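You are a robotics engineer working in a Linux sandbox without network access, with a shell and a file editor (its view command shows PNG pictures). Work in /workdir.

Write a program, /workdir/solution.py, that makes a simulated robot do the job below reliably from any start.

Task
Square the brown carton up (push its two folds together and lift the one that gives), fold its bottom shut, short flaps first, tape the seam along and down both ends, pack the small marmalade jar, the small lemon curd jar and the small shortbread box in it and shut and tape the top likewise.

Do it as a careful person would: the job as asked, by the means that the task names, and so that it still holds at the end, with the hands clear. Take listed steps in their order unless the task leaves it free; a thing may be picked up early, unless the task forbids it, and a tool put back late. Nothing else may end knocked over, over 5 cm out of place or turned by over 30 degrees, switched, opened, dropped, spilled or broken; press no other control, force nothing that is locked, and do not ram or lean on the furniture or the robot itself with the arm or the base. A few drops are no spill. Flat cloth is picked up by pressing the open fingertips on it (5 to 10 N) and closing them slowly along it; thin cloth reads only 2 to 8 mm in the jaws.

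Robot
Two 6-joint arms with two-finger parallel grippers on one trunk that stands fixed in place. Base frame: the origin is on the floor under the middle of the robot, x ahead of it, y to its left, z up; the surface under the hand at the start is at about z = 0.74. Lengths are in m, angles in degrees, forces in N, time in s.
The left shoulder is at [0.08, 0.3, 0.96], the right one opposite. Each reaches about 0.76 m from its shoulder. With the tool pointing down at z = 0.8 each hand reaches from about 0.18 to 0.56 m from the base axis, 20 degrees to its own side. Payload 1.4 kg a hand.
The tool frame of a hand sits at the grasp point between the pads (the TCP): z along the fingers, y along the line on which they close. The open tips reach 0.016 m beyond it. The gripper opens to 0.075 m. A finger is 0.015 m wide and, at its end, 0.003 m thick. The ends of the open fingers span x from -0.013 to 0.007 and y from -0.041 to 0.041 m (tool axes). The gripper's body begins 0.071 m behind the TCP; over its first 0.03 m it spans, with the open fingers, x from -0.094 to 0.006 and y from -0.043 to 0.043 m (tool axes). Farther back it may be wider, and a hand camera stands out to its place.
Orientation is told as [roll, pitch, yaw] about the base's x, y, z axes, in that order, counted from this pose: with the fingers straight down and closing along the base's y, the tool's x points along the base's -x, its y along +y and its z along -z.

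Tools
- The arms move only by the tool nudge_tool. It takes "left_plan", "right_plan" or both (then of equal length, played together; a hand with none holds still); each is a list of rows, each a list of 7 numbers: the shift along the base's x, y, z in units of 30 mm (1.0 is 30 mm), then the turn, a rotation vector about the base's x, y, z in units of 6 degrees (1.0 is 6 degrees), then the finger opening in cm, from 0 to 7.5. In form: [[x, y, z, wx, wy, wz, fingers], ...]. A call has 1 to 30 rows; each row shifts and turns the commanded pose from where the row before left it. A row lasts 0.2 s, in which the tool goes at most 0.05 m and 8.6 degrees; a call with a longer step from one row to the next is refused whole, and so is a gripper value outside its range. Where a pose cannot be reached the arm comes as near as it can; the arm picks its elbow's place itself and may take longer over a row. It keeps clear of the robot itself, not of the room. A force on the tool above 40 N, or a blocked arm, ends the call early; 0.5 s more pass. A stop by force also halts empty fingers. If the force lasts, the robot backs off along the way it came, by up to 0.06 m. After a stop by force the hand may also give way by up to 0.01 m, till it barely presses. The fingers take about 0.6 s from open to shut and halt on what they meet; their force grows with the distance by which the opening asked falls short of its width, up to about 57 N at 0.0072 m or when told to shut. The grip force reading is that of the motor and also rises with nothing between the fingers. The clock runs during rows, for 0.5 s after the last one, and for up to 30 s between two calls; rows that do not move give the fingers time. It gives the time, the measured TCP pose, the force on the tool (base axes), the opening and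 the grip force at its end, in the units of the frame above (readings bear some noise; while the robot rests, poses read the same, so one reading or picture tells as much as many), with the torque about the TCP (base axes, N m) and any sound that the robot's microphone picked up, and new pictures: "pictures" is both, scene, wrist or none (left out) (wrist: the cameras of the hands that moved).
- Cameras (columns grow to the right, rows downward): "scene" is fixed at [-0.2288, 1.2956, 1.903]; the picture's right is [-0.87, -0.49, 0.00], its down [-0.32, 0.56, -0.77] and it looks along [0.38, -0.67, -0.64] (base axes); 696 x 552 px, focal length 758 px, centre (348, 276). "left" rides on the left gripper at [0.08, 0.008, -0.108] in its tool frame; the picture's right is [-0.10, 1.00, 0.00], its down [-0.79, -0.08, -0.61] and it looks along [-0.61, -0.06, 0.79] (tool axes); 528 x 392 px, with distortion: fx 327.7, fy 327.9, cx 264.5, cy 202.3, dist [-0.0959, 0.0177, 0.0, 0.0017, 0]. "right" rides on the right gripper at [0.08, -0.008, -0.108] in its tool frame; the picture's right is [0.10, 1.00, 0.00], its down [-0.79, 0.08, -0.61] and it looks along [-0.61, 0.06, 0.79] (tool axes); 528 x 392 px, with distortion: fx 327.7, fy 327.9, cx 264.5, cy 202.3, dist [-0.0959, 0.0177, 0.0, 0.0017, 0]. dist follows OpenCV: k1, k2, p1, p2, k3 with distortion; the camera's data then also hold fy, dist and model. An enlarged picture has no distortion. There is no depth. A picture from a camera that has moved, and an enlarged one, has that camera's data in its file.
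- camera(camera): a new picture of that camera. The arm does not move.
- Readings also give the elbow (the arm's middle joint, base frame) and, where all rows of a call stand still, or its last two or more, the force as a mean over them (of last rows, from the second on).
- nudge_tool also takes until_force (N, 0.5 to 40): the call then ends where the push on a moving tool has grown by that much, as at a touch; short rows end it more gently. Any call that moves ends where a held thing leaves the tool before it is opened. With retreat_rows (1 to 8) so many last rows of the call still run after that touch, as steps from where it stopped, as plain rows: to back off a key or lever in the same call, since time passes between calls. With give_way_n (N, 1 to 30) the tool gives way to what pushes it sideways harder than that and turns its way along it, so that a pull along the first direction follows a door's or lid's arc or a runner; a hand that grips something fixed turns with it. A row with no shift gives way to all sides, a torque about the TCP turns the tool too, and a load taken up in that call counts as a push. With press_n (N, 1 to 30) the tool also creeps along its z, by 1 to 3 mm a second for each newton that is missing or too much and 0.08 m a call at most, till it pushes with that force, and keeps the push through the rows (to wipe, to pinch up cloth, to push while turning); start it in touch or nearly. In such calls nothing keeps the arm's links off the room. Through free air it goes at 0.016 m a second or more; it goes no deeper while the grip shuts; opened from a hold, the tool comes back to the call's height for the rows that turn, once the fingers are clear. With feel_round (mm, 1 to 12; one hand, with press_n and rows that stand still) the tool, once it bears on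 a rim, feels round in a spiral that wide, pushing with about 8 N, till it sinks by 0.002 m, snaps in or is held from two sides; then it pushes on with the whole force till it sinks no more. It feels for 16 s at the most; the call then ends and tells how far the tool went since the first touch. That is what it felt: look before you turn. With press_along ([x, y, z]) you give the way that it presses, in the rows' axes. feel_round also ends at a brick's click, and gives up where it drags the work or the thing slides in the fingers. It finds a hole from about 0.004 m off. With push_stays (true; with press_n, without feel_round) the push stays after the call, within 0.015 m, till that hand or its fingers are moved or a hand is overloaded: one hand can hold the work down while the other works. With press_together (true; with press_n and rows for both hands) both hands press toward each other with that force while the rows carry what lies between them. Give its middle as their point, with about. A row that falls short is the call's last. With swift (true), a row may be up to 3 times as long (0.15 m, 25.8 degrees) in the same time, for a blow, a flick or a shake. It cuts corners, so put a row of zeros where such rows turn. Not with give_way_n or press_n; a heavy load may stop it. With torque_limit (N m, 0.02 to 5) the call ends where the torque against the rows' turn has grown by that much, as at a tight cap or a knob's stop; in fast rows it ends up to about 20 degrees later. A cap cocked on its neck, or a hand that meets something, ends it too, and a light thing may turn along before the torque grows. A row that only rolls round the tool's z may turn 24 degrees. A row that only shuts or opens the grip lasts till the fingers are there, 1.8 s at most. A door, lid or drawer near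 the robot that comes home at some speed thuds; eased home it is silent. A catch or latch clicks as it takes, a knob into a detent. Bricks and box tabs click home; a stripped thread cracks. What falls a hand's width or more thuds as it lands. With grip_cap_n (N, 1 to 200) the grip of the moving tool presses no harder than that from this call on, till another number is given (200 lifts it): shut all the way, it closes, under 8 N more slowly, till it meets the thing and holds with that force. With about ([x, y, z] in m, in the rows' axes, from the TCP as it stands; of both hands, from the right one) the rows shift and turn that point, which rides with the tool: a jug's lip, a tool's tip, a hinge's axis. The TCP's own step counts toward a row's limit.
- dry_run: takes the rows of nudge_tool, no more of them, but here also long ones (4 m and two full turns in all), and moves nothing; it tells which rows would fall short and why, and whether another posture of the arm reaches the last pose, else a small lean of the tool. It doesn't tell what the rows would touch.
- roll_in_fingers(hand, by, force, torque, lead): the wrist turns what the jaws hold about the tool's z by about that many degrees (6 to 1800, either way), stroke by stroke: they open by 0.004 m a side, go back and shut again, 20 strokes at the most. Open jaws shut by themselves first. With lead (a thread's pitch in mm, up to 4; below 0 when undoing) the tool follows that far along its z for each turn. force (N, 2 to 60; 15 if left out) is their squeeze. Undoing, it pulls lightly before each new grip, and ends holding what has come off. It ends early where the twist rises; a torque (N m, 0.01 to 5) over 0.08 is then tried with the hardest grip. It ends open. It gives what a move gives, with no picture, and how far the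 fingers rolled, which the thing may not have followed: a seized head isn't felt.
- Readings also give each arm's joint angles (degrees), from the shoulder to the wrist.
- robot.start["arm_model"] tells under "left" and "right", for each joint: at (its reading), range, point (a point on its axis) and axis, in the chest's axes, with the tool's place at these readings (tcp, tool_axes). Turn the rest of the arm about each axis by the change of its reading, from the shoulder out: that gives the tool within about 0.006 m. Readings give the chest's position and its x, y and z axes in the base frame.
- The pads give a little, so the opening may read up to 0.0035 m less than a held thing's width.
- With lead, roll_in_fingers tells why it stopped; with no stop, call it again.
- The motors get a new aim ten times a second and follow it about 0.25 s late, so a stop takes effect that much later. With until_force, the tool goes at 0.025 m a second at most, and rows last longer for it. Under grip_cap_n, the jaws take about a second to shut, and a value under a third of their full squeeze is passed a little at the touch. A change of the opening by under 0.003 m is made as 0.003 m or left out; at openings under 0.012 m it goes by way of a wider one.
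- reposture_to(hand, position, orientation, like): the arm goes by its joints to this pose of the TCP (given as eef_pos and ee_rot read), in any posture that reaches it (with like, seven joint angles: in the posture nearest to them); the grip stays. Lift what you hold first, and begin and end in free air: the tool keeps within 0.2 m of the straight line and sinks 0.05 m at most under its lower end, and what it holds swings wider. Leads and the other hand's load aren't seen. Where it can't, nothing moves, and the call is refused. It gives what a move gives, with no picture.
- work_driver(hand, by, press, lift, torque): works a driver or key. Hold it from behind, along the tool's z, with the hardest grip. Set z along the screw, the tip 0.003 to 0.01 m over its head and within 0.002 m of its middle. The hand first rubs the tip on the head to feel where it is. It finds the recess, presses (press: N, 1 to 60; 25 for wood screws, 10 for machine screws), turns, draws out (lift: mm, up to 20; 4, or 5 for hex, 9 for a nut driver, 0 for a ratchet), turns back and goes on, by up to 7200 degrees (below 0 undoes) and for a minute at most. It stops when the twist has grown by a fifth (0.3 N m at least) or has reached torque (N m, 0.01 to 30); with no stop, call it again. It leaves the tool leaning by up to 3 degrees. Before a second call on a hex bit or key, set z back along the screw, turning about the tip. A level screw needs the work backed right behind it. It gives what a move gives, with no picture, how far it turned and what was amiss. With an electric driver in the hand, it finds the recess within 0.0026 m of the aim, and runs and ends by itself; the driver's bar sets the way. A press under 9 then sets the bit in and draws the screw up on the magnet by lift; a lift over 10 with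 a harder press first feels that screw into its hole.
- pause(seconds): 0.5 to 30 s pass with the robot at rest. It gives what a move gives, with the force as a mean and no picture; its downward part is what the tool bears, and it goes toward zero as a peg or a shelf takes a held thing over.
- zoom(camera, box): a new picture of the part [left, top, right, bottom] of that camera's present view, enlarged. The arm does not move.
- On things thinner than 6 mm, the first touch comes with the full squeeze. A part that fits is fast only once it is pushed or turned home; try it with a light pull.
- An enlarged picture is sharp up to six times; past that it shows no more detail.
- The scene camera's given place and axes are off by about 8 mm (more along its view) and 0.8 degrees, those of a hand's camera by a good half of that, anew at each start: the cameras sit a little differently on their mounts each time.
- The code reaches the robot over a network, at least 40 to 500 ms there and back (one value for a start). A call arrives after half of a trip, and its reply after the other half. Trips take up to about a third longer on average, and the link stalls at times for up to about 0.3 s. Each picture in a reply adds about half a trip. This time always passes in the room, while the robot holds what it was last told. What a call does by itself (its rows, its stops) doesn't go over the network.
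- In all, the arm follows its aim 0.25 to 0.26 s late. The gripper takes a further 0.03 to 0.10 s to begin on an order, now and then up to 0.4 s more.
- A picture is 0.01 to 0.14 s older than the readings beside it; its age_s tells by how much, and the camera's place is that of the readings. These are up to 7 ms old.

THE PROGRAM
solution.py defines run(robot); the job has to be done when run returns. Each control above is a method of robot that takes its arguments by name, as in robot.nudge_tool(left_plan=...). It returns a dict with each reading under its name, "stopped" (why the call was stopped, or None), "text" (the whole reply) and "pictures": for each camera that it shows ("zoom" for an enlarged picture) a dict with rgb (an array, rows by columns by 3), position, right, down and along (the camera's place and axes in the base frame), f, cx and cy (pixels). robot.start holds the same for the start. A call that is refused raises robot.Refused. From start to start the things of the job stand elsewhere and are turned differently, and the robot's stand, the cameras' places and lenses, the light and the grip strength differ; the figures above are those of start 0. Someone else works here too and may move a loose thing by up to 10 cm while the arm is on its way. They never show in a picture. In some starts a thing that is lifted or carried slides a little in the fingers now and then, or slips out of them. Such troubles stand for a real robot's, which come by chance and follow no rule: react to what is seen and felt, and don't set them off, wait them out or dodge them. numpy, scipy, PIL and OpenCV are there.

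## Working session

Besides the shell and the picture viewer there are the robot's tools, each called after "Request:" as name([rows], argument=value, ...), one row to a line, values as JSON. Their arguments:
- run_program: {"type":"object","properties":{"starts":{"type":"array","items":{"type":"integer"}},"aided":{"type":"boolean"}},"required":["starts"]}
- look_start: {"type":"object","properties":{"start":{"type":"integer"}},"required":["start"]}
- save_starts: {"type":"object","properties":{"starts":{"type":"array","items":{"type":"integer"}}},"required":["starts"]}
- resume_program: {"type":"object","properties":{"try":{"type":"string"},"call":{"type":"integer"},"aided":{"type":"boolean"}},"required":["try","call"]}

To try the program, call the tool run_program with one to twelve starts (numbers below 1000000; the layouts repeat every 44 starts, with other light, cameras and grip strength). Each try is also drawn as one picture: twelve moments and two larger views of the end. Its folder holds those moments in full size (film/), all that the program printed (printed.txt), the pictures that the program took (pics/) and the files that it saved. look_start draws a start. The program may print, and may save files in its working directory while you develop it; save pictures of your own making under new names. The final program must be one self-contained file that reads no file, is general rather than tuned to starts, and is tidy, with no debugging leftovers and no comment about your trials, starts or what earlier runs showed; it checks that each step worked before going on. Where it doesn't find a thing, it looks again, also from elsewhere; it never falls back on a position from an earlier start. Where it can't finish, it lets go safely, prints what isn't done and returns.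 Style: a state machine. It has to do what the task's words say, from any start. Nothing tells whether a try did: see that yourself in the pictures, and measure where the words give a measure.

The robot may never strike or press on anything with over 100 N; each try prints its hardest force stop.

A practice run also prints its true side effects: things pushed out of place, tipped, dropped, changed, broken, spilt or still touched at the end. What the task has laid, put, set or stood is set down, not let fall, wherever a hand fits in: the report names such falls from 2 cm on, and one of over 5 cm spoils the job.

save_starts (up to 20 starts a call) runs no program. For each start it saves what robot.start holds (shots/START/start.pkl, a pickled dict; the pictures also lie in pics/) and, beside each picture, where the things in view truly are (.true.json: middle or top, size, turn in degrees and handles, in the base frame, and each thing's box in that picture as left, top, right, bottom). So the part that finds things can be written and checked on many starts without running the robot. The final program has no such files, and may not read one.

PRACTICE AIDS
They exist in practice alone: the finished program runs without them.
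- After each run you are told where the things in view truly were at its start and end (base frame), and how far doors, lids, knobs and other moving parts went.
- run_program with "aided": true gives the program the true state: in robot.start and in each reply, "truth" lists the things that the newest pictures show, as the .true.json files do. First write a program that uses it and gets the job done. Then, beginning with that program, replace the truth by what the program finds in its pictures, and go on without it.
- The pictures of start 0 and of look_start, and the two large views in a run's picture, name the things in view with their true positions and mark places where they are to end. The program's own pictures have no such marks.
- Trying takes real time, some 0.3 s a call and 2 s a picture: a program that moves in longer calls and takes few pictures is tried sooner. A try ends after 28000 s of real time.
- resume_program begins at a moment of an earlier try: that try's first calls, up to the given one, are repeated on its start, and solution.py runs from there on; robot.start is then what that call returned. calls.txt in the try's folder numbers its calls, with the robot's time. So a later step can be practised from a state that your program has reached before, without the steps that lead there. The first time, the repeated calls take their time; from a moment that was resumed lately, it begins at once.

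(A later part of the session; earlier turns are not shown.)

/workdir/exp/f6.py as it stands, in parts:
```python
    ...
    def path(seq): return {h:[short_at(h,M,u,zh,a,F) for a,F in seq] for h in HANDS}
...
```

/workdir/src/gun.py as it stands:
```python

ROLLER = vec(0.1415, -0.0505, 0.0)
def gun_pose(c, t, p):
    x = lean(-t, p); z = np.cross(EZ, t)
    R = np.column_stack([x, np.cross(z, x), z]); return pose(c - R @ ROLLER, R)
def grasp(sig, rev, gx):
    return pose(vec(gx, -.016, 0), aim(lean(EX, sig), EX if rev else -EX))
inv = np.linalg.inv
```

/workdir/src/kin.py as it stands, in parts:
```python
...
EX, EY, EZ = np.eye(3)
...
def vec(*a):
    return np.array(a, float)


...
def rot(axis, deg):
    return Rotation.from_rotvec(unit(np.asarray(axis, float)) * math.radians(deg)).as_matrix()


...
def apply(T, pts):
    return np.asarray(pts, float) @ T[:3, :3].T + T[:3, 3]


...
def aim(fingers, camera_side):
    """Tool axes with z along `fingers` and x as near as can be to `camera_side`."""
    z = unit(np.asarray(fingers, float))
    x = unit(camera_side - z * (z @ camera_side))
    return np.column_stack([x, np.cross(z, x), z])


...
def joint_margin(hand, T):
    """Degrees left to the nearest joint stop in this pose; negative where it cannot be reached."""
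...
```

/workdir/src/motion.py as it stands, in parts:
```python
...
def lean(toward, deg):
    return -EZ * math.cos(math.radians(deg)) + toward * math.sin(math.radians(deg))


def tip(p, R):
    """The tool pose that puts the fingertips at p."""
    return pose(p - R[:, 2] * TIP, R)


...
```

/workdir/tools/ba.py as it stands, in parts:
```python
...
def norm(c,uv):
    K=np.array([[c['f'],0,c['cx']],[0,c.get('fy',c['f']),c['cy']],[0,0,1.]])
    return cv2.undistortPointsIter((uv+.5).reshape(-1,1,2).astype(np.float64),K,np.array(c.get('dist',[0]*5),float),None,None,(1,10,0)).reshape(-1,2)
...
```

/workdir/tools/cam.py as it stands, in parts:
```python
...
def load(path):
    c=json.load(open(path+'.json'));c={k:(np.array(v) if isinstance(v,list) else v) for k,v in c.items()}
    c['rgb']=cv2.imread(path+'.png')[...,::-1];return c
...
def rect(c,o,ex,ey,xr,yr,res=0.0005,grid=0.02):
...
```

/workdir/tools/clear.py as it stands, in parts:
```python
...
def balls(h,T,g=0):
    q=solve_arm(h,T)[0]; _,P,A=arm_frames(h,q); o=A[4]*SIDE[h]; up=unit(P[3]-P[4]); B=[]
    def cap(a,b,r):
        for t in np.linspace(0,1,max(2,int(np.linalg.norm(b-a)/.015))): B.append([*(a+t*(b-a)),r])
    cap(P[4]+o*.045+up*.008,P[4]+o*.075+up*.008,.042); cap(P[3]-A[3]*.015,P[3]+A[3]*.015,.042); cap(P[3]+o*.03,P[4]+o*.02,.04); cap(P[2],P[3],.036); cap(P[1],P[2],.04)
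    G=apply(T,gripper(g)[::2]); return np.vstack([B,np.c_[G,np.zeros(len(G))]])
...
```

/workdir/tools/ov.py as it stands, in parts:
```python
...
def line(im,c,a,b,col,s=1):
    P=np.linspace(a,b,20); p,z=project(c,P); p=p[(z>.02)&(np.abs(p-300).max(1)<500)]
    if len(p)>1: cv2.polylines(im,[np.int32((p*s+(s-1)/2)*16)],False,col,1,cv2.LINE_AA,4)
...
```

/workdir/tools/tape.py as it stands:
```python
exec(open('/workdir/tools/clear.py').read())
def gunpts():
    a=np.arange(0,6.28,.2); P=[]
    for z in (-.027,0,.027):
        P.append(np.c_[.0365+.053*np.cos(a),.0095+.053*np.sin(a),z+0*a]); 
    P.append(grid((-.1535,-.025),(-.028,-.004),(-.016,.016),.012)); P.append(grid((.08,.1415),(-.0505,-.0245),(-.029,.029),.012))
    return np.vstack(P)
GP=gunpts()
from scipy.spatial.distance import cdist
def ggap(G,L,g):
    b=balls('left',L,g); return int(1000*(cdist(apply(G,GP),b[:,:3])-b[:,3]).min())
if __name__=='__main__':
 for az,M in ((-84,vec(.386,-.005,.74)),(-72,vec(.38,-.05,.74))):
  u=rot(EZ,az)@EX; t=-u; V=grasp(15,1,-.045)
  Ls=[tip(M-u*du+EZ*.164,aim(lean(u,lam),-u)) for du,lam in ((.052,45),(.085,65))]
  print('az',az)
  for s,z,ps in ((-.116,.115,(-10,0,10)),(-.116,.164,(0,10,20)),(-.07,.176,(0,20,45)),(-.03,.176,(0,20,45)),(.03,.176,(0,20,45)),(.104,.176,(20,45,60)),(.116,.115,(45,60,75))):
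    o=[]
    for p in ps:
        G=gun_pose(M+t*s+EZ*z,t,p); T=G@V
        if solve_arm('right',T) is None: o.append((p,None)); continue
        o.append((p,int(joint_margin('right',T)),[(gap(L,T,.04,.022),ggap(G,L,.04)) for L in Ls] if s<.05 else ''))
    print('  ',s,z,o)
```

View /workdir/view/m.png

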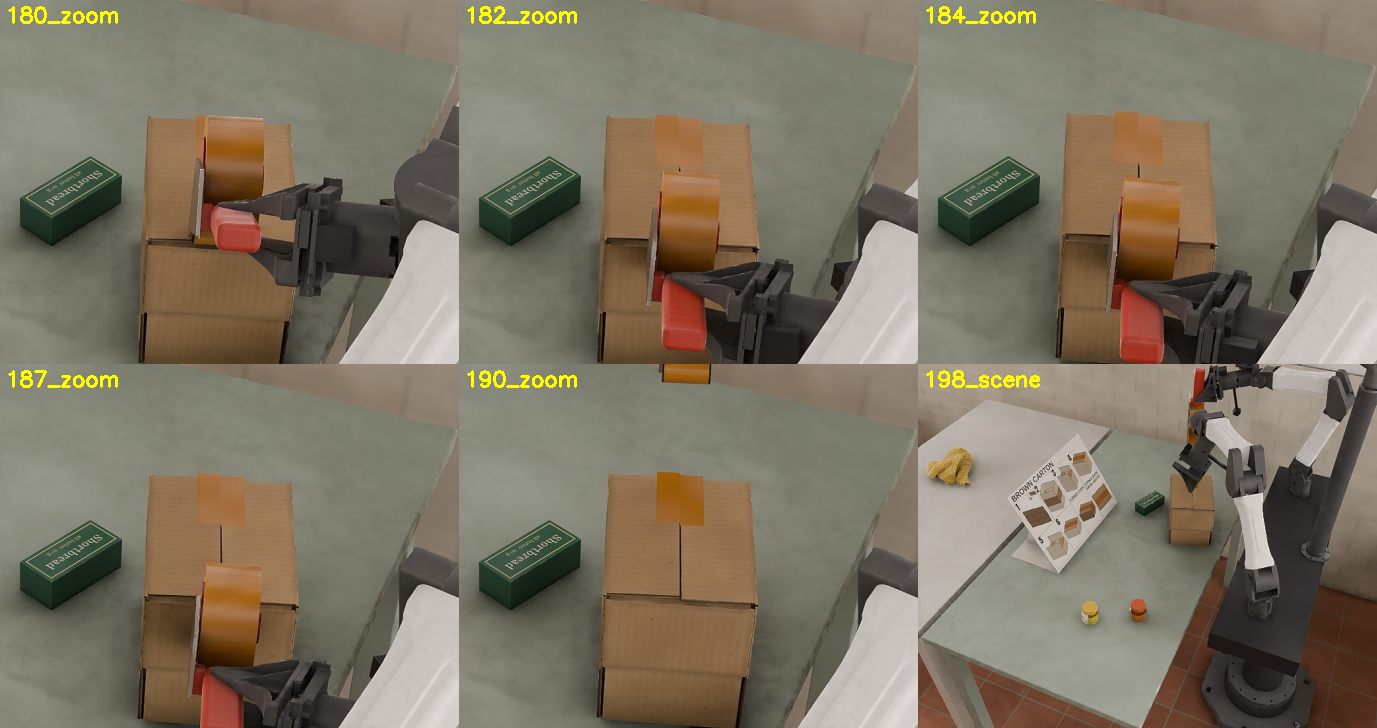

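```bash
cd /workdir
cat > tools/far2.py <<'EOF'
exec(open('/workdir/tools/tape.py').read().split("if __name__")[0])
import itertools
def thin(b,n=5):
    big=b[b[:,3]>0]; sm=b[b[:,3]==0][::n].copy(); sm[:,3]=.004; return np.vstack([big,sm]).astype(np.float32)
def dist(a,b): return (cdist(a[:,:3],b[:,:3])-a[:,3:]-b[:,3]).min()
res=[]
for sig,gx in ((15,-.045),(0,-.045),(30,-.045)):
 V=grasp(sig,1,gx)
 for az,x,y in itertools.product((-80,-70,-60),(.34,.38),(-.05,-.10,-.15,-.2)):
  M=vec(x,y,.74); u=rot(EZ,az)@EX; t=-u; w=np.cross(EZ,u); Rs=[]; mj=99
  for s,z,p in ((.03,.176,55),(.104,.176,62),(.116,.125,62)):
    G=gun_pose(M+t*s+EZ*z,t,p); T=G@V; m=joint_margin('right',T); mj=min(mj,m)
    if m<3: break
    Rs.append(thin(balls('right',T,.022))); Rs.append(np.c_[apply(G,GP[::2]),np.full(len(GP[::2]),-.008)])
  if mj<3: continue
  R=np.vstack(Rs); best=(-999,)
  for sc,da,lam,roll in itertools.product((.0,.045,.085),(-20,-45,-70),(35,55,72),(0,90,-90)):
    o=rot(EZ,da)@u; L=tip(M+t*sc+w*.06+EZ*.164,aim(lean(o,lam),-o)@rot(EZ,roll)); ml=joint_margin('left',L)
    if ml<5: continue
    g=dist(thin(balls('left',L,0)),R)*1000
    if g>best[0]: best=(int(g),sc,da,lam,roll,int(ml))
  res.append((best,sig,az,x,y,int(mj)))
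res.sort(reverse=True)
for r in res[:25]: print(r)
EOF
time python3 tools/far2.py
```

```text
((43, 0.0, -45, 72, 0, 28), 30, -60, 0.34, -0.2, 11)
((43, 0.0, -45, 72, 0, 28), 15, -60, 0.34, -0.2, 12)
((43, 0.0, -45, 72, 0, 28), 0, -60, 0.34, -0.2, 15)
((40, 0.085, -45, 72, 0, 23), 30, -60, 0.38, -0.2, 13)
((40, 0.085, -45, 72, 0, 23), 15, -60, 0.38, -0.2, 19)
((40, 0.085, -45, 72, 0, 23), 0, -60, 0.38, -0.2, 15)
((40, 0.085, -45, 72, 0, 21), 15, -60, 0.34, -0.15, 13)
((40, 0.085, -45, 72, 0, 21), 0, -60, 0.34, -0.15, 19)
((40, 0.085, -45, 72, 0, 19), 15, -60, 0.38, -0.15, 19)
((40, 0.085, -45, 72, 0, 19), 0, -60, 0.38, -0.15, 19)
((40, 0.085, -45, 72, 0, 17), 0, -60, 0.34, -0.1, 25)
((40, 0.085, -45, 72, 0, 16), 0, -60, 0.38, -0.1, 25)
((34, 0.085, -45, 72, 0, 16), 15, -60, 0.38, -0.1, 18)
((34, 0.085, -45, 72, -90, 19), 30, -60, 0.34, -0.15, 11)
((33, 0.085, -45, 72, 0, 17), 15, -60, 0.34, -0.1, 13)
((32, 0.085, -45, 72, 0, 18), 15, -70, 0.34, -0.2, 10)
((32, 0.085, -45, 72, 0, 18), 0, -70, 0.34, -0.2, 19)
((32, 0.085, -45, 72, 0, 16), 0, -70, 0.34, -0.15, 21)
((30, 0.085, -45, 72, 0, 16), 15, -70, 0.34, -0.15, 10)
((26, 0.085, -45, 72, -90, 18), 30, -60, 0.38, -0.15, 13)
((19, 0.085, -45, 55, 0, 26), 0, -70, 0.38, -0.15, 25)
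((13, 0.085, -45, 55, 0, 33), 0, -60, 0.38, -0.05, 31)
((13, 0.085, -45, 55, 0, 30), 0, -70, 0.34, -0.1, 20)
((13, 0.085, -45, 55, 0, 26), 15, -70, 0.38, -0.15, 14)
((12, 0.085, -45, 72, 0, 17), 15, -70, 0.38, -0.2, 15)
real	0m20.148s
user	0m15.546s
sys	0m4.513s
```

```bash
cd /workdir && ls tools; cat tools/sum.py tools/cam.py; python3 - <<'EOF'
import json,pickle
j=json.load(open('shots/17/pics/000_scene.true.json'))
print([ (t['name']) for t in j['things']]); print(j.keys())
s=pickle.load(open('shots/17/start.pkl','rb')); print(s.keys()); print({k:(v if k!='rgb' else v.shape) for k,v in s['pictures']['scene'].items()})
EOF
```

```text
ba.py
ba2.py
cam.py
clear.py
far.py
far2.py
fr.py
kin0.py
kin1.py
m.py
mont.py
ov.py
search1.py
search2.py
search3.py
search4.py
sum.py
t1.py
tape.py
import json,pickle,sys,numpy as np
for i in range(48):
    try: T=json.load(open(f'shots/{i}/pics/000_scene.true.json'))['things']
    except: continue
    s=pickle.load(open(f'shots/{i}/start.pkl','rb'))
    o=f'{i:2d} '
    for t in T:
        if 'flap' in t['name'] or 'wall' in t['name']: continue
        c=t.get('centre',t.get('top'))
        o+=f"| {t['name'].replace('small ','').replace('brown ','')[:13]} {c[0]:.3f} {c[1]:.3f} {c[2]:.3f} y{t['yaw']:.0f} "
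    print(o)
    print('     ',[(t['name'],t['size']) for t in T if 'size' in t][:8] if i<4 else '', s['left_eef_pos'],s['right_eef_pos'],s['chest position'],s['pictures']['scene']['position'], s['pictures']['scene']['f'])
import json,cv2,numpy as np
def load(path):
    c=json.load(open(path+'.json'));c={k:(np.array(v) if isinstance(v,list) else v) for k,v in c.items()}
    c['rgb']=cv2.imread(path+'.png')[...,::-1];return c
def proj(c,P):
    d=np.asarray(P,float)-c['position'];z=d@c['along'];x=d@c['right']/z;y=d@c['down']/z
    if 'dist' in c:
        k1,k2,p1,p2,k3=c['dist'];r2=x*x+y*y;k=1+k1*r2+k2*r2**2+k3*r2**3
        x,y=x*k+2*p1*x*y+p2*(r2+2*x*x),y*k+p1*(r2+2*y*y)+2*p2*x*y
    return np.stack([c['cx']+c['f']*x,c['cy']+c.get('fy',c['f'])*y],-1)
def rect(c,o,ex,ey,xr,yr,res=0.0005,grid=0.02):
    xs=np.arange(xr[0],xr[1],res);ys=np.arange(yr[1],yr[0],-res)
    P=np.asarray(o)+xs[None,:,None]*ex+ys[:,None,None]*ey
    uv=proj(c,P).astype(np.float32)-0.5
    im=cv2.remap(np.ascontiguousarray(c['rgb']),uv[...,0],uv[...,1],cv2.INTER_CUBIC)
    if grid:
        for x in np.arange(np.ceil(xr[0]/grid)*grid,xr[1],grid):
            u=int(round((x-xr[0])/res));im[::4,min(u,im.shape[1]-1)]=255;cv2.putText(im,f'{x*1000:.0f}',(u+2,12),0,0.4,(255,255,0),1)
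        for y in np.arange(np.ceil(yr[0]/grid)*grid,yr[1],grid):
            v=int(round((yr[1]-y)/res));im[min(v,im.shape[0]-1),::4]=255;cv2.putText(im,f'{y*1000:.0f}',(2,v-2),0,0.4,(255,255,0),1)
    return im
['brown carton', 'small marmalade jar', 'brown carton inside', 'small lemon curd jar', 'small shortbread box', 'brown carton back bottom flap', 'brown carton left bottom flap', 'brown carton back wall', 'brown carton front bottom flap', 'brown carton left wall', 'brown carton back top flap', 'brown carton left top flap', 'brown carton front top flap', 'red tape gun']
dict_keys(['time_s', 'things'])
dict_keys(['stopped', 'text', 'clock', 'left_eef_pos', 'left_ee_rot', 'left_ft_force', 'left_wrist_torque', 'left_gripper_width', 'left_grasp_force', 'left_joint angles', 'left_elbow', 'right_eef_pos', 'right_ee_rot', 'right_ft_force', 'right_wrist_torque', 'right_gripper_width', 'right_grasp_force', 'right_joint angles', 'right_elbow', 'chest position', 'chest axes', 'pictures', 'arm_model'])
{'position': array([0.0117, 1.2561, 1.9472]), 'right': array([-0.9224, -0.3862,  0.    ]), 'down': array([-0.2621,  0.626 , -0.7345]), 'along': array([ 0.2837, -0.6775, -0.6786]), 'f': 758.3, 'cx': 348.0, 'cy': 276.0, 'age_s': 0.13, 'rgb': (552, 696, 3)}
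```

```bash
cd /workdir && cat > tools/lay.py <<'EOF'
import sys; sys.path.insert(0,'tools')
from cam import *
def tile(i,res=.004):
    c=load(f'shots/{i}/pics/000_scene'); im=rect(c,np.array([0,0,.74]),np.array([0,-1.,0]),np.array([1.,0,0]),(-.7,.7),(0.05,.85),res,0).copy()
    P=lambda x,y:(int((-y+.7)/res),int((.85-x)/res))
    for x in (.2,.3,.4,.5,.6): cv2.line(im,P(x,.7),P(x,.66),(255,255,0)); cv2.line(im,P(x,-.7),P(x,-.66),(255,255,0))
    r=cv2.boxPoints((P(.38,-.13),(.208/res,.148/res),-25)); cv2.polylines(im,[np.int32(r)],1,(0,255,255))
    cv2.putText(im,str(i),(4,16),0,.6,(255,0,255),2); return im
for k in range(2):
    T=[tile(i) for i in range(24*k,24*k+24)]
    cv2.imwrite(f'view/lay{k}.png',np.vstack([np.hstack(T[r*4:r*4+4]) for r in range(6)])[...,::-1])
EOF
python3 tools/lay.py
```

```text
(no output)
```

View /workdir/view/lay0.png

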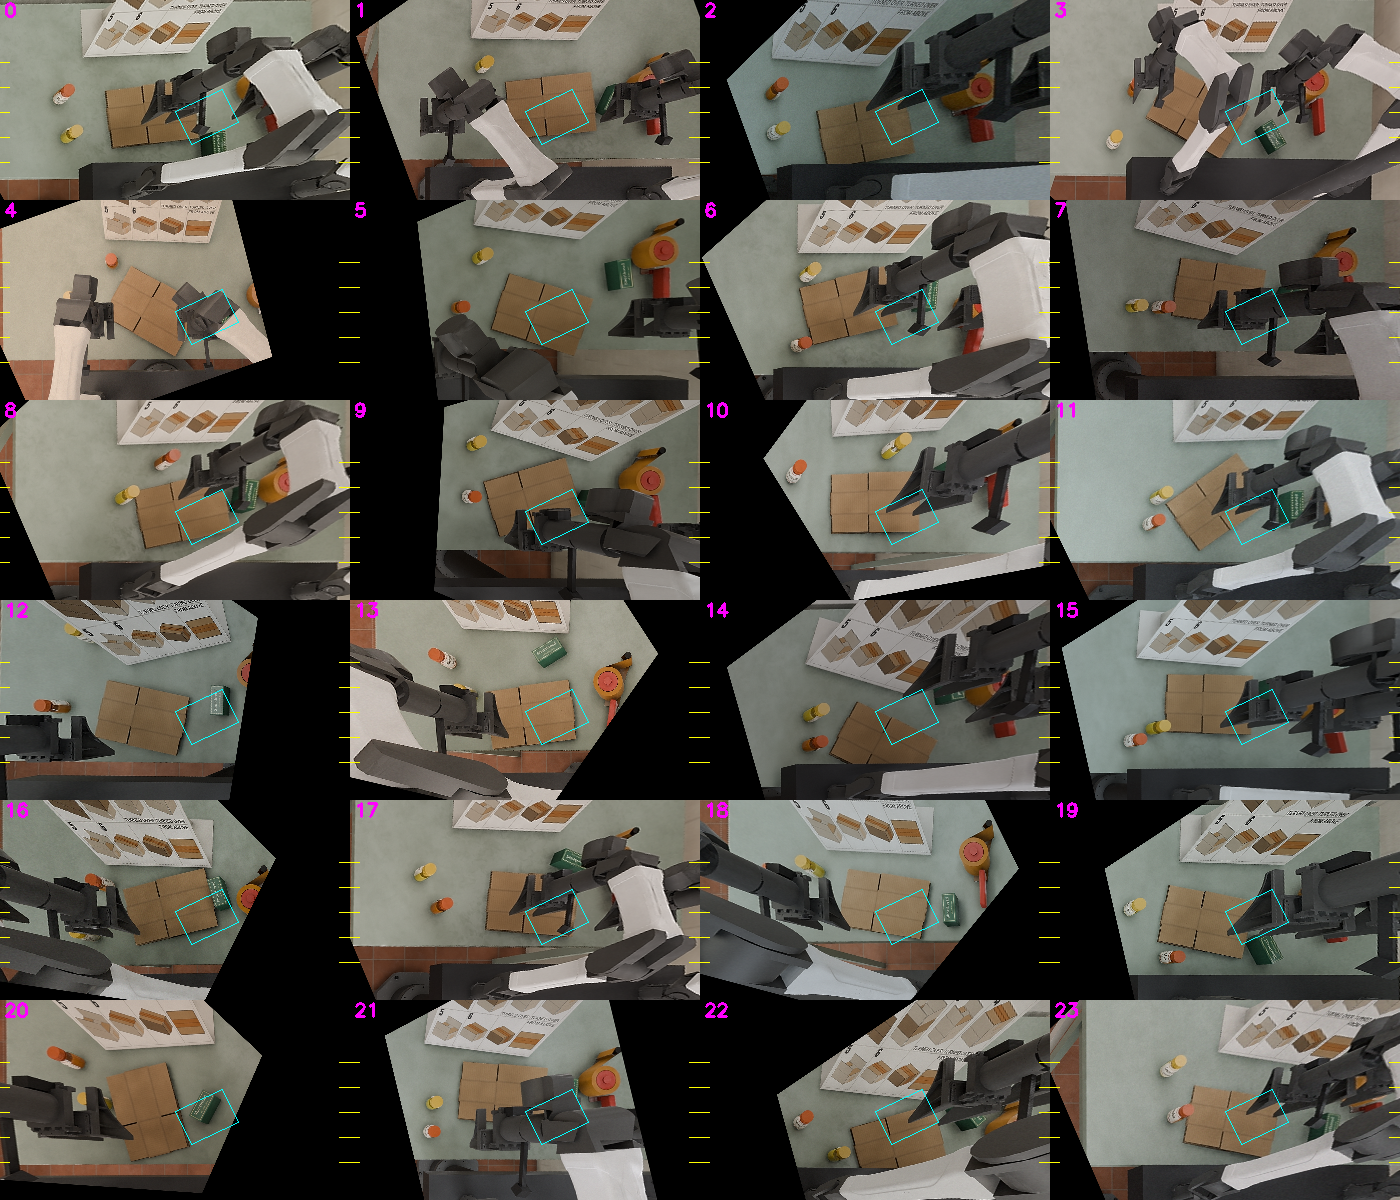

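View /workdir/view/lay1.png

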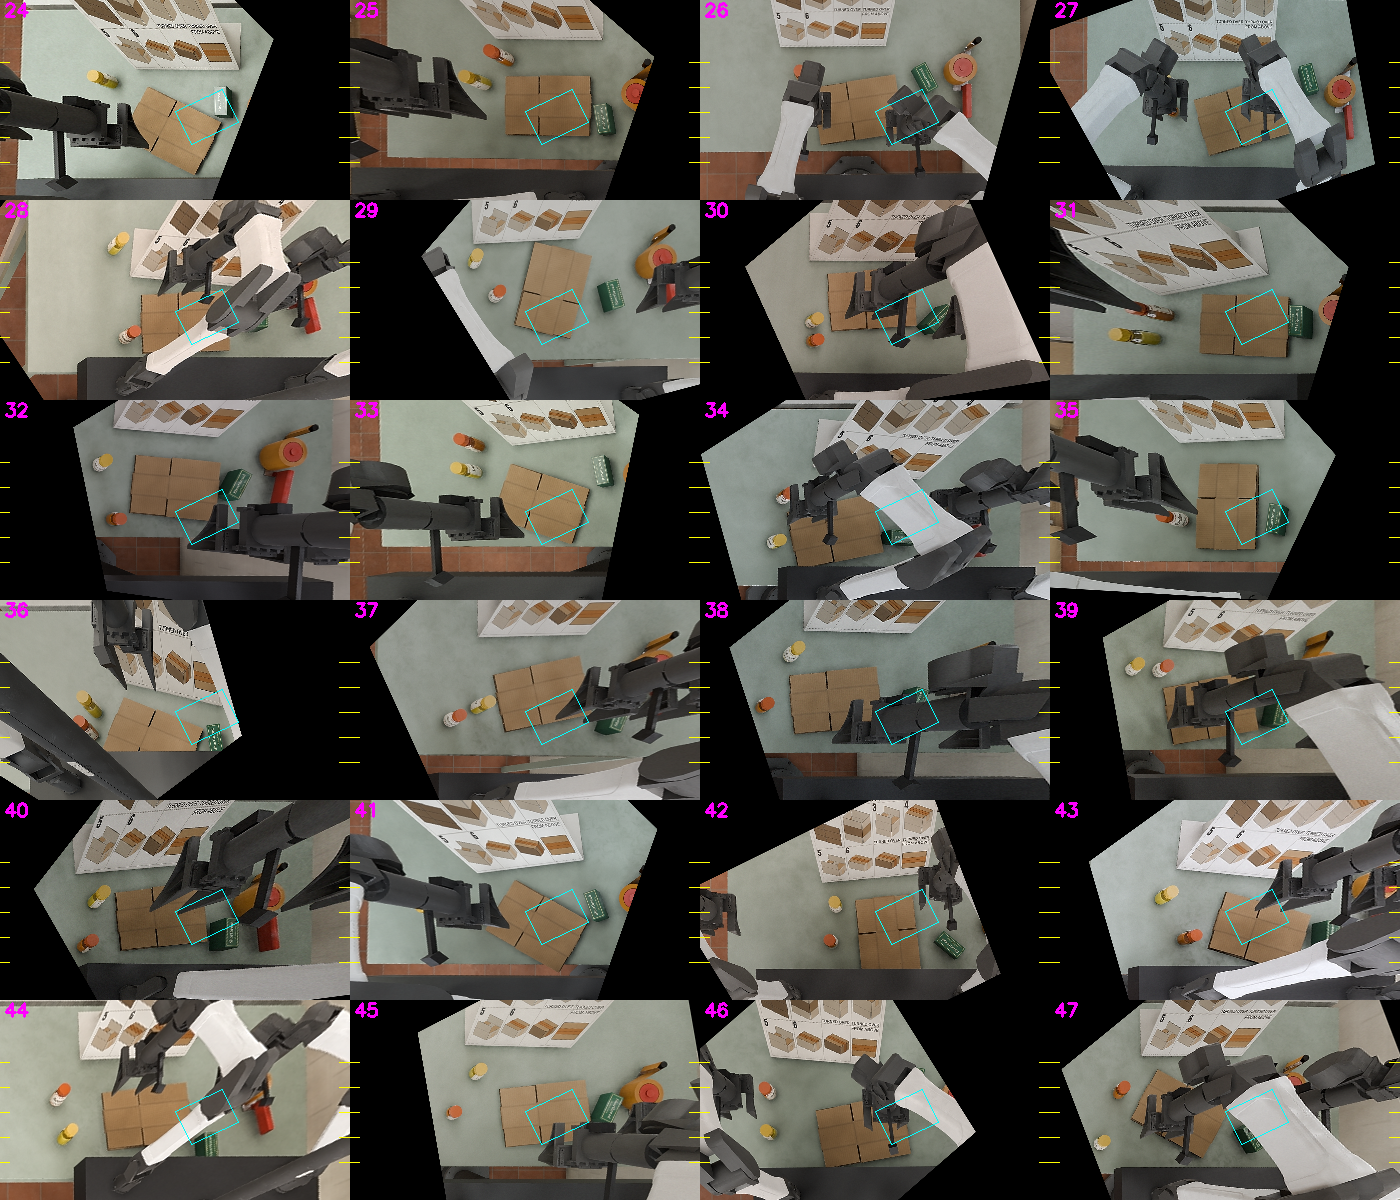

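```bash
cd /workdir && python3 - <<'EOF'
import sys; sys.path.insert(0,'tools')
from cam import *
c=load('runs/052_start17/pics/198_scene')
a=rect(c,np.array([0,0,.88]),np.array([0,-1.,0]),np.array([1.,0,0]),(-.45,.45),(-.2,.25),.0012,.05)
b=rect(c,np.array([0,0,0]),np.array([-1.,0,0]),np.array([0,0,1.]),(-.25,.2),(.8,1.25),.0012,.05)
cv2.imwrite('view/m.png',np.hstack([a,b[:a.shape[0]]])[...,::-1])
EOF
```

```text
Traceback (most recent call last):
  File "<stdin>", line 6, in <module>
ValueError: all the input array dimensions except for the concatenation axis must match exactly, but along dimension 0, the array at index 0 has size 376 and the array at index 1 has size 375
```

View /workdir/view/m.png

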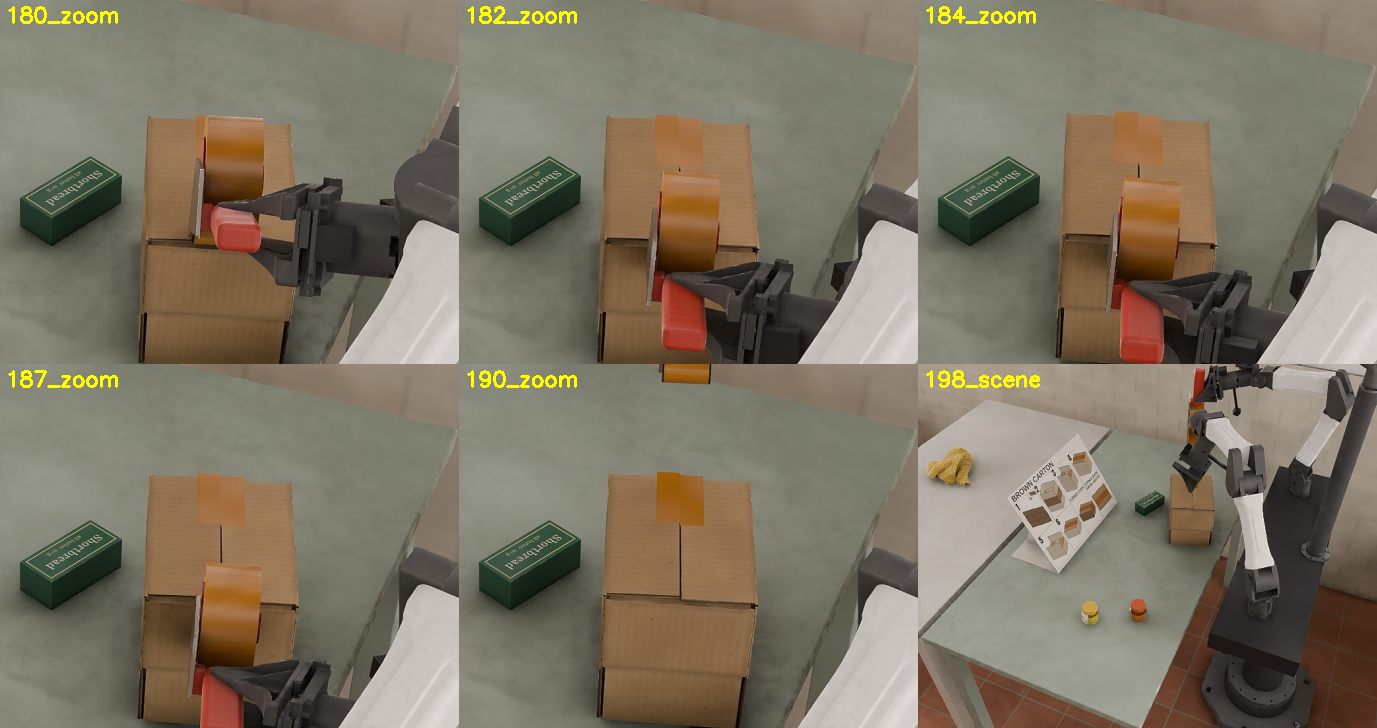

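```bash
cd /workdir && python3 - <<'EOF'
import sys; sys.path.insert(0,'tools')
from cam import *
c=load('runs/052_start17/pics/198_scene')
a=rect(c,np.array([0,0,.88]),np.array([0,-1.,0]),np.array([1.,0,0]),(-.45,.45),(-.2,.25),.0012,.05)
b=rect(c,np.array([0,0,0]),np.array([-1.,0,0]),np.array([0,0,1.]),(-.25,.2),(.8,1.25),.0012,.05)
cv2.imwrite('view/m.png',np.hstack([a[:370],b[:370]])[...,::-1])
EOF
```

```text
(no output)
```

View /workdir/view/m.png

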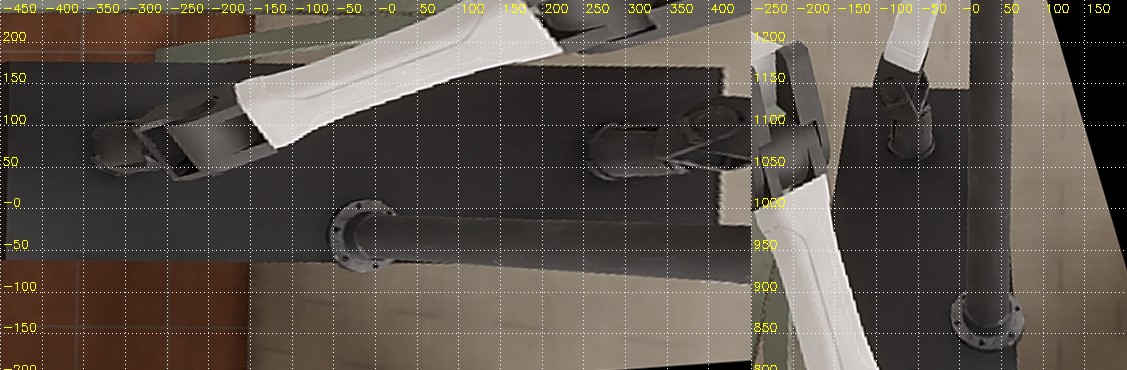

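```bash
cd /workdir && cat > tools/far2.py <<'EOF'
exec(open('/workdir/tools/tape.py').read().split("if __name__")[0])
import itertools
def thin(b,n=5):
    big=b[b[:,3]>0]; sm=b[b[:,3]==0][::n].copy(); sm[:,3]=.004; return np.vstack([big,sm]).astype(np.float32)
def dist(a,b): return (cdist(a[:,:3],b[:,:3])-a[:,3:]-b[:,3]).min()
def body(b):
    q=np.abs(b[:,:3]-vec(.05,0,.845))-vec(.11,.43,.04); d=np.linalg.norm(np.maximum(q,0),axis=1)+np.minimum(q.max(1),0)-b[:,3]
    keep=np.linalg.norm(b[:,:2]-vec(.06,-.3),axis=1)>.12
    m=np.linalg.norm(b[:,:2]-vec(-.03,0),axis=1)-.025-b[:,3]
    return int(1000*min(d[keep].min(),m.min()))
if __name__=='__main__':
 for H in (.164,.095):
  res=[]
  for sig,gx in ((0,-.045),(15,-.045),(30,-.045),(-12,-.045)):
   V=grasp(sig,1,gx)
   for az,x,y in itertools.product((-78,-70,-62),(.33,.37,.41),(-.05,-.10,-.15)):
    M=vec(x,y,.74); u=rot(EZ,az)@EX; t=-u; w=np.cross(EZ,u); Rs=[]; mj=99; mb=999
    for s,z,p in ((.03,H+.012,45),(.104,H+.012,55),(.116,H-.042,55)):
      G=gun_pose(M+t*s+EZ*z,t,p); T=G@V; m=joint_margin('right',T); mj=min(mj,m)
      if m<3: break
      Rs.append(thin(balls('right',T,.022))); mb=min(mb,body(Rs[-1])); Rs.append(np.c_[apply(G,GP[::2]),np.full(len(GP[::2]),-.008)])
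    if mj<3: continue
    R=np.vstack(Rs); best=(-999,)
    for sc,da,lam in itertools.product((.03,.085),(-35,-50,-65),(50,62,74)):
      o=rot(EZ,da)@u; L=tip(M+t*sc+w*.06+EZ*H,aim(lean(o,lam),-o)); ml=joint_margin('left',L)
      if ml<5: continue
      g=dist(thin(balls('left',L,0)),R)*1000
      if g>best[0]: best=(int(g),sc,da,lam,int(ml))
    res.append((min(best[0],mb+10),best,sig,az,x,y,'mj',int(mj),'body',mb))
  res.sort(reverse=True); print(H)
  for x in (.33,.37,.41):
    for r in [r for r in res if r[4]==x][:7]: print('  ',r)
EOF
time python3 tools/far2.py
```

```text
0.164
   (31, (31, 0.085, -50, 74, 15), 30, -62, 0.33, -0.15, 'mj', 14, 'body', 28)
   (24, (40, 0.085, -50, 74, 15), 0, -62, 0.33, -0.15, 'mj', 24, 'body', 14)
   (22, (29, 0.085, -50, 74, 14), 15, -62, 0.33, -0.1, 'mj', 14, 'body', 12)
   (21, (37, 0.085, -50, 62, 26), -12, -62, 0.33, -0.1, 'mj', 6, 'body', 11)
   (20, (20, 0.085, -35, 62, 28), 0, -62, 0.33, -0.05, 'mj', 24, 'body', 13)
   (19, (20, 0.085, -35, 62, 28), -12, -62, 0.33, -0.05, 'mj', 12, 'body', 9)
   (18, (18, 0.085, -35, 50, 40), 0, -70, 0.33, -0.1, 'mj', 20, 'body', 28)
   (40, (40, 0.085, -50, 74, 14), 15, -62, 0.37, -0.15, 'mj', 19, 'body', 31)
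   (40, (40, 0.085, -50, 74, 14), 0, -62, 0.37, -0.15, 'mj', 24, 'body', 34)
   (40, (40, 0.085, -50, 74, 14), -12, -62, 0.37, -0.15, 'mj', 3, 'body', 44)
   (24, (24, 0.085, -50, 74, 14), 0, -62, 0.37, -0.1, 'mj', 28, 'body', 31)
   (24, (24, 0.085, -50, 74, 14), -12, -62, 0.37, -0.1, 'mj', 8, 'body', 41)
   (23, (23, 0.085, -50, 62, 26), 15, -62, 0.37, -0.1, 'mj', 19, 'body', 41)
   (21, (21, 0.085, -50, 74, 14), 30, -62, 0.37, -0.15, 'mj', 16, 'body', 57)
   (26, (26, 0.085, -50, 74, 14), 15, -62, 0.41, -0.15, 'mj', 25, 'body', 55)
   (26, (26, 0.085, -50, 74, 14), 0, -62, 0.41, -0.15, 'mj', 24, 'body', 62)
   (26, (26, 0.085, -50, 74, 14), -12, -62, 0.41, -0.15, 'mj', 5, 'body', 64)
   (19, (19, 0.085, -50, 74, 14), 30, -62, 0.41, -0.15, 'mj', 19, 'body', 73)
   (18, (18, 0.085, -35, 50, 39), 0, -62, 0.41, -0.05, 'mj', 34, 'body', 62)
   (18, (18, 0.085, -35, 50, 39), -12, -62, 0.41, -0.05, 'mj', 16, 'body', 63)
   (12, (12, 0.085, -35, 50, 41), 15, -62, 0.41, -0.1, 'mj', 24, 'body', 55)
0.095
   (14, (29, 0.085, -50, 74, 15), 30, -62, 0.33, -0.15, 'mj', 14, 'body', 4)
   (9, (25, 0.085, -35, 74, 14), 0, -78, 0.33, -0.1, 'mj', 16, 'body', -1)
   (9, (22, 0.085, -50, 50, 23), 0, -78, 0.33, -0.15, 'mj', 16, 'body', -1)
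   (6, (6, 0.085, -35, 50, 28), 0, -78, 0.33, -0.05, 'mj', 15, 'body', -1)
   (0, (22, 0.085, -35, 62, 26), -12, -70, 0.33, -0.05, 'mj', 3, 'body', -10)
   (-2, (18, 0.085, -35, 50, 28), -12, -78, 0.33, -0.05, 'mj', 4, 'body', -12)
   (-5, (-5, 0.085, -50, 74, 14), 30, -62, 0.33, -0.1, 'mj', 14, 'body', 4)
   (22, (22, 0.085, -35, 62, 26), 0, -78, 0.37, -0.1, 'mj', 21, 'body', 26)
   (18, (27, 0.085, -50, 62, 26), 0, -70, 0.37, -0.15, 'mj', 12, 'body', 8)
   (18, (26, 0.03, -35, 74, 17), 0, -70, 0.37, -0.1, 'mj', 19, 'body', 8)
   (18, (22, 0.085, -35, 62, 26), 0, -70, 0.37, -0.05, 'mj', 24, 'body', 8)
   (18, (18, 0.085, -35, 50, 38), 0, -78, 0.37, -0.15, 'mj', 18, 'body', 26)
   (14, (18, 0.085, -50, 74, 14), 30, -62, 0.37, -0.15, 'mj', 16, 'body', 4)
   (9, (40, 0.085, -50, 74, 14), 0, -62, 0.37, -0.1, 'mj', 13, 'body', -1)
   (36, (40, 0.085, -50, 74, 14), 0, -62, 0.41, -0.15, 'mj', 7, 'body', 26)
   (36, (37, 0.085, -50, 62, 26), 0, -62, 0.41, -0.1, 'mj', 14, 'body', 26)
   (30, (30, 0.085, -35, 74, 14), 0, -62, 0.41, -0.05, 'mj', 22, 'body', 26)
   (25, (40, 0.085, -50, 74, 14), 15, -62, 0.41, -0.15, 'mj', 25, 'body', 15)
   (25, (36, 0.085, -50, 62, 26), 15, -62, 0.41, -0.1, 'mj', 24, 'body', 15)
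   (22, (22, 0.085, -35, 62, 26), 0, -70, 0.41, -0.05, 'mj', 28, 'body', 26)
   (22, (22, 0.085, -35, 62, 26), 0, -70, 0.41, -0.1, 'mj', 20, 'body', 26)
real	0m15.429s
user	0m11.917s
sys	0m3.196s
```

```bash
cd /workdir && cat > tools/far3.py <<'EOF'
exec(open('/workdir/tools/far2.py').read().split("if __name__")[0])
def rights(M,u,H,V,seq):
    t=-u; A=[];Gs=[];mj=99;mb=999
    for s,z,p in seq:
        G=gun_pose(M+t*s+EZ*(H+z),t,p); T=G@V; m=joint_margin('right',T); mj=min(mj,m)
        if m<0: return None
        A.append(thin(balls('right',T,.022))); mb=min(mb,body(A[-1])); Gs.append(np.c_[apply(G,GP[::2]),np.zeros(len(GP[::2]))])
    return np.vstack(A),np.vstack(Gs),int(mj),mb
SEQ=((-.02,.012,40),(.04,.012,50),(.104,.012,55),(.116,-.04,55))
for sig in (0,8):
 V=grasp(sig,1,-.045)
 for x,y,az in itertools.product((.35,.38),(-.08,-.12,-.16),(-76,-68)):
  M=vec(x,y,.74); u=rot(EZ,az)@EX; t=-u; w=np.cross(EZ,u); o_=[]
  for H in (.164,.095):
    r=rights(M,u,H,V,SEQ)
    if r is None: o_.append(None); continue
    best=(-999,)
    for sc,da,lam in itertools.product((.03,.06,.088),(-30,-42,-54),(55,66,76)):
      o=rot(EZ,da)@u; L=tip(M+t*sc+w*.062+EZ*H,aim(lean(o,lam),-o)); ml=joint_margin('left',L)
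      if ml<6: continue
      b=thin(balls('left',L,0)); ga,gg=int(dist(b,r[0])*1000),int(dist(b,r[1])*1000)
      if min(ga-10,gg)>best[0]: best=(min(ga-10,gg),'arm',ga,'gun',gg,sc,da,lam,int(ml))
    o_.append((best,'mj',r[2],'body',r[3]))
  print(sig,x,y,az,*o_)
EOF
time python3 tools/far3.py | tr -d "'(),"
```

```text
Traceback (most recent call last):
  File "/workdir/tools/far3.py", line 1, in <module>
    exec(open('/workdir/tools/far2.py').read().split("if __name__")[0])
    ~~~~^^^^^^^^^^^^^^^^^^^^^^^^^^^^^^^^^^^^^^^^^^^^^^^^^^^^^^^^^^^^^^^
  File "<string>", line 1
    exec(open('/workdir/tools/tape.py').read().split("
                                                     ^
SyntaxError: unterminated string literal (detected at line 1)

real	0m0.058s
user	0m0.047s
sys	0m0.011s
```

```bash
cd /workdir && (echo "exec(open('/workdir/tools/clear.py').read())"; sed -n '2,/^if __name__/p' tools/tape.py | sed '$d'; sed -n '2,/^if __name__/p' tools/far2.py | sed '$d') > tools/geo.py && sed -i "1s/.*/exec(open('\/workdir\/tools\/geo.py').read())/" tools/far3.py && time python3 tools/far3.py | tr -d "'(),"
```

```text
0 0.35 -0.08 -76 -1 arm 16 gun -1 0.088 -30 55 33 mj 19 body 41 18 arm 32 gun 18 0.088 -30 66 22 mj 19 body 6
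0 0.35 -0.08 -68 8 arm 18 gun 14 0.088 -42 55 33 mj 23 body 33 21 arm 31 gun 31 0.088 -42 66 22 mj 21 body -5
0 0.35 -0.12 -76 1 arm 23 gun 1 0.088 -30 55 35 mj 20 body 41 17 arm 27 gun 20 0.088 -42 66 21 mj 20 body 6
0 0.35 -0.12 -68 9 arm 41 gun 9 0.088 -42 55 34 mj 24 body 31 33 arm 49 gun 33 0.06 -42 76 13 mj 15 body -5
0 0.35 -0.16 -76 -7 arm 18 gun -7 0.06 -30 55 37 mj 20 body 41 14 arm 41 gun 14 0.088 -42 55 33 mj 15 body 6
0 0.35 -0.16 -68 18 arm 71 gun 18 0.088 -42 76 14 mj 23 body 33 32 arm 71 gun 32 0.088 -42 76 14 mj 9 body -5
0 0.38 -0.08 -76 -7 arm 4 gun -7 0.088 -30 55 33 mj 23 body 63 12 arm 35 gun 12 0.088 -30 66 22 mj 23 body 28
0 0.38 -0.08 -68 4 arm 32 gun 4 0.088 -30 55 35 mj 27 body 49 24 arm 34 gun 31 0.088 -42 66 22 mj 21 body 13
0 0.38 -0.12 -76 -5 arm 10 gun -5 0.088 -30 55 34 mj 24 body 63 9 arm 24 gun 9 0.088 -42 55 25 mj 21 body 28
0 0.38 -0.12 -68 -1 arm 36 gun -1 0.088 -42 55 33 mj 28 body 49 29 arm 54 gun 29 0.088 -42 66 22 mj 15 body 13
0 0.38 -0.16 -76 -15 arm 16 gun -15 0.088 -30 55 35 mj 25 body 63 6 arm 34 gun 6 0.088 -30 55 35 mj 15 body 28
0 0.38 -0.16 -68 10 arm 65 gun 10 0.088 -42 76 13 mj 25 body 49 26 arm 54 gun 26 0.088 -42 66 23 mj 10 body 13
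8 0.35 -0.08 -76 -11 arm -1 gun -11 0.06 -30 76 12 mj 13 body 44 -8 arm 2 gun 15 0.088 -30 76 12 mj 13 body 5
8 0.35 -0.08 -68 6 arm 26 gun 6 0.088 -30 55 36 mj 17 body 43 19 arm 41 gun 19 0.088 -30 66 25 mj 17 body -15
8 0.35 -0.12 -76 -1 arm 9 gun 1 0.088 -30 55 35 mj 14 body 44 14 arm 30 gun 14 0.088 -30 66 23 mj 14 body 5
8 0.35 -0.12 -68 9 arm 36 gun 9 0.088 -42 55 34 mj 18 body 36 32 arm 48 gun 32 0.088 -42 76 12 mj 18 body -15
8 0.35 -0.16 -76 -7 arm 5 gun -7 0.06 -30 55 37 mj 15 body 44 14 arm 40 gun 14 0.088 -42 55 33 mj 15 body 5
8 0.35 -0.16 -68 18 arm 60 gun 18 0.088 -42 76 14 mj 18 body 31 32 arm 69 gun 32 0.088 -42 76 14 mj 18 body -15
8 0.38 -0.08 -76 -15 arm -5 gun -8 0.088 -30 66 22 mj 16 body 58 -10 arm 0 gun 5 0.088 -30 76 12 mj 16 body 29
8 0.38 -0.08 -68 4 arm 18 gun 4 0.088 -30 55 35 mj 21 body 47 18 arm 41 gun 18 0.088 -30 66 24 mj 21 body 11
8 0.38 -0.12 -76 -11 arm -1 gun -5 0.088 -30 55 34 mj 17 body 58 6 arm 22 gun 6 0.088 -30 55 34 mj 17 body 29
8 0.38 -0.12 -68 -1 arm 26 gun -1 0.088 -42 55 33 mj 22 body 47 29 arm 51 gun 29 0.088 -42 66 22 mj 22 body 11
8 0.38 -0.16 -76 -15 arm 2 gun -15 0.088 -30 55 35 mj 19 body 58 6 arm 28 gun 6 0.088 -30 55 35 mj 19 body 29
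8 0.38 -0.16 -68 10 arm 51 gun 10 0.088 -42 76 13 mj 23 body 47 26 arm 52 gun 26 0.088 -42 66 23 mj 21 body 11
real	0m11.357s
user	0m9.207s
sys	0m2.124s
```

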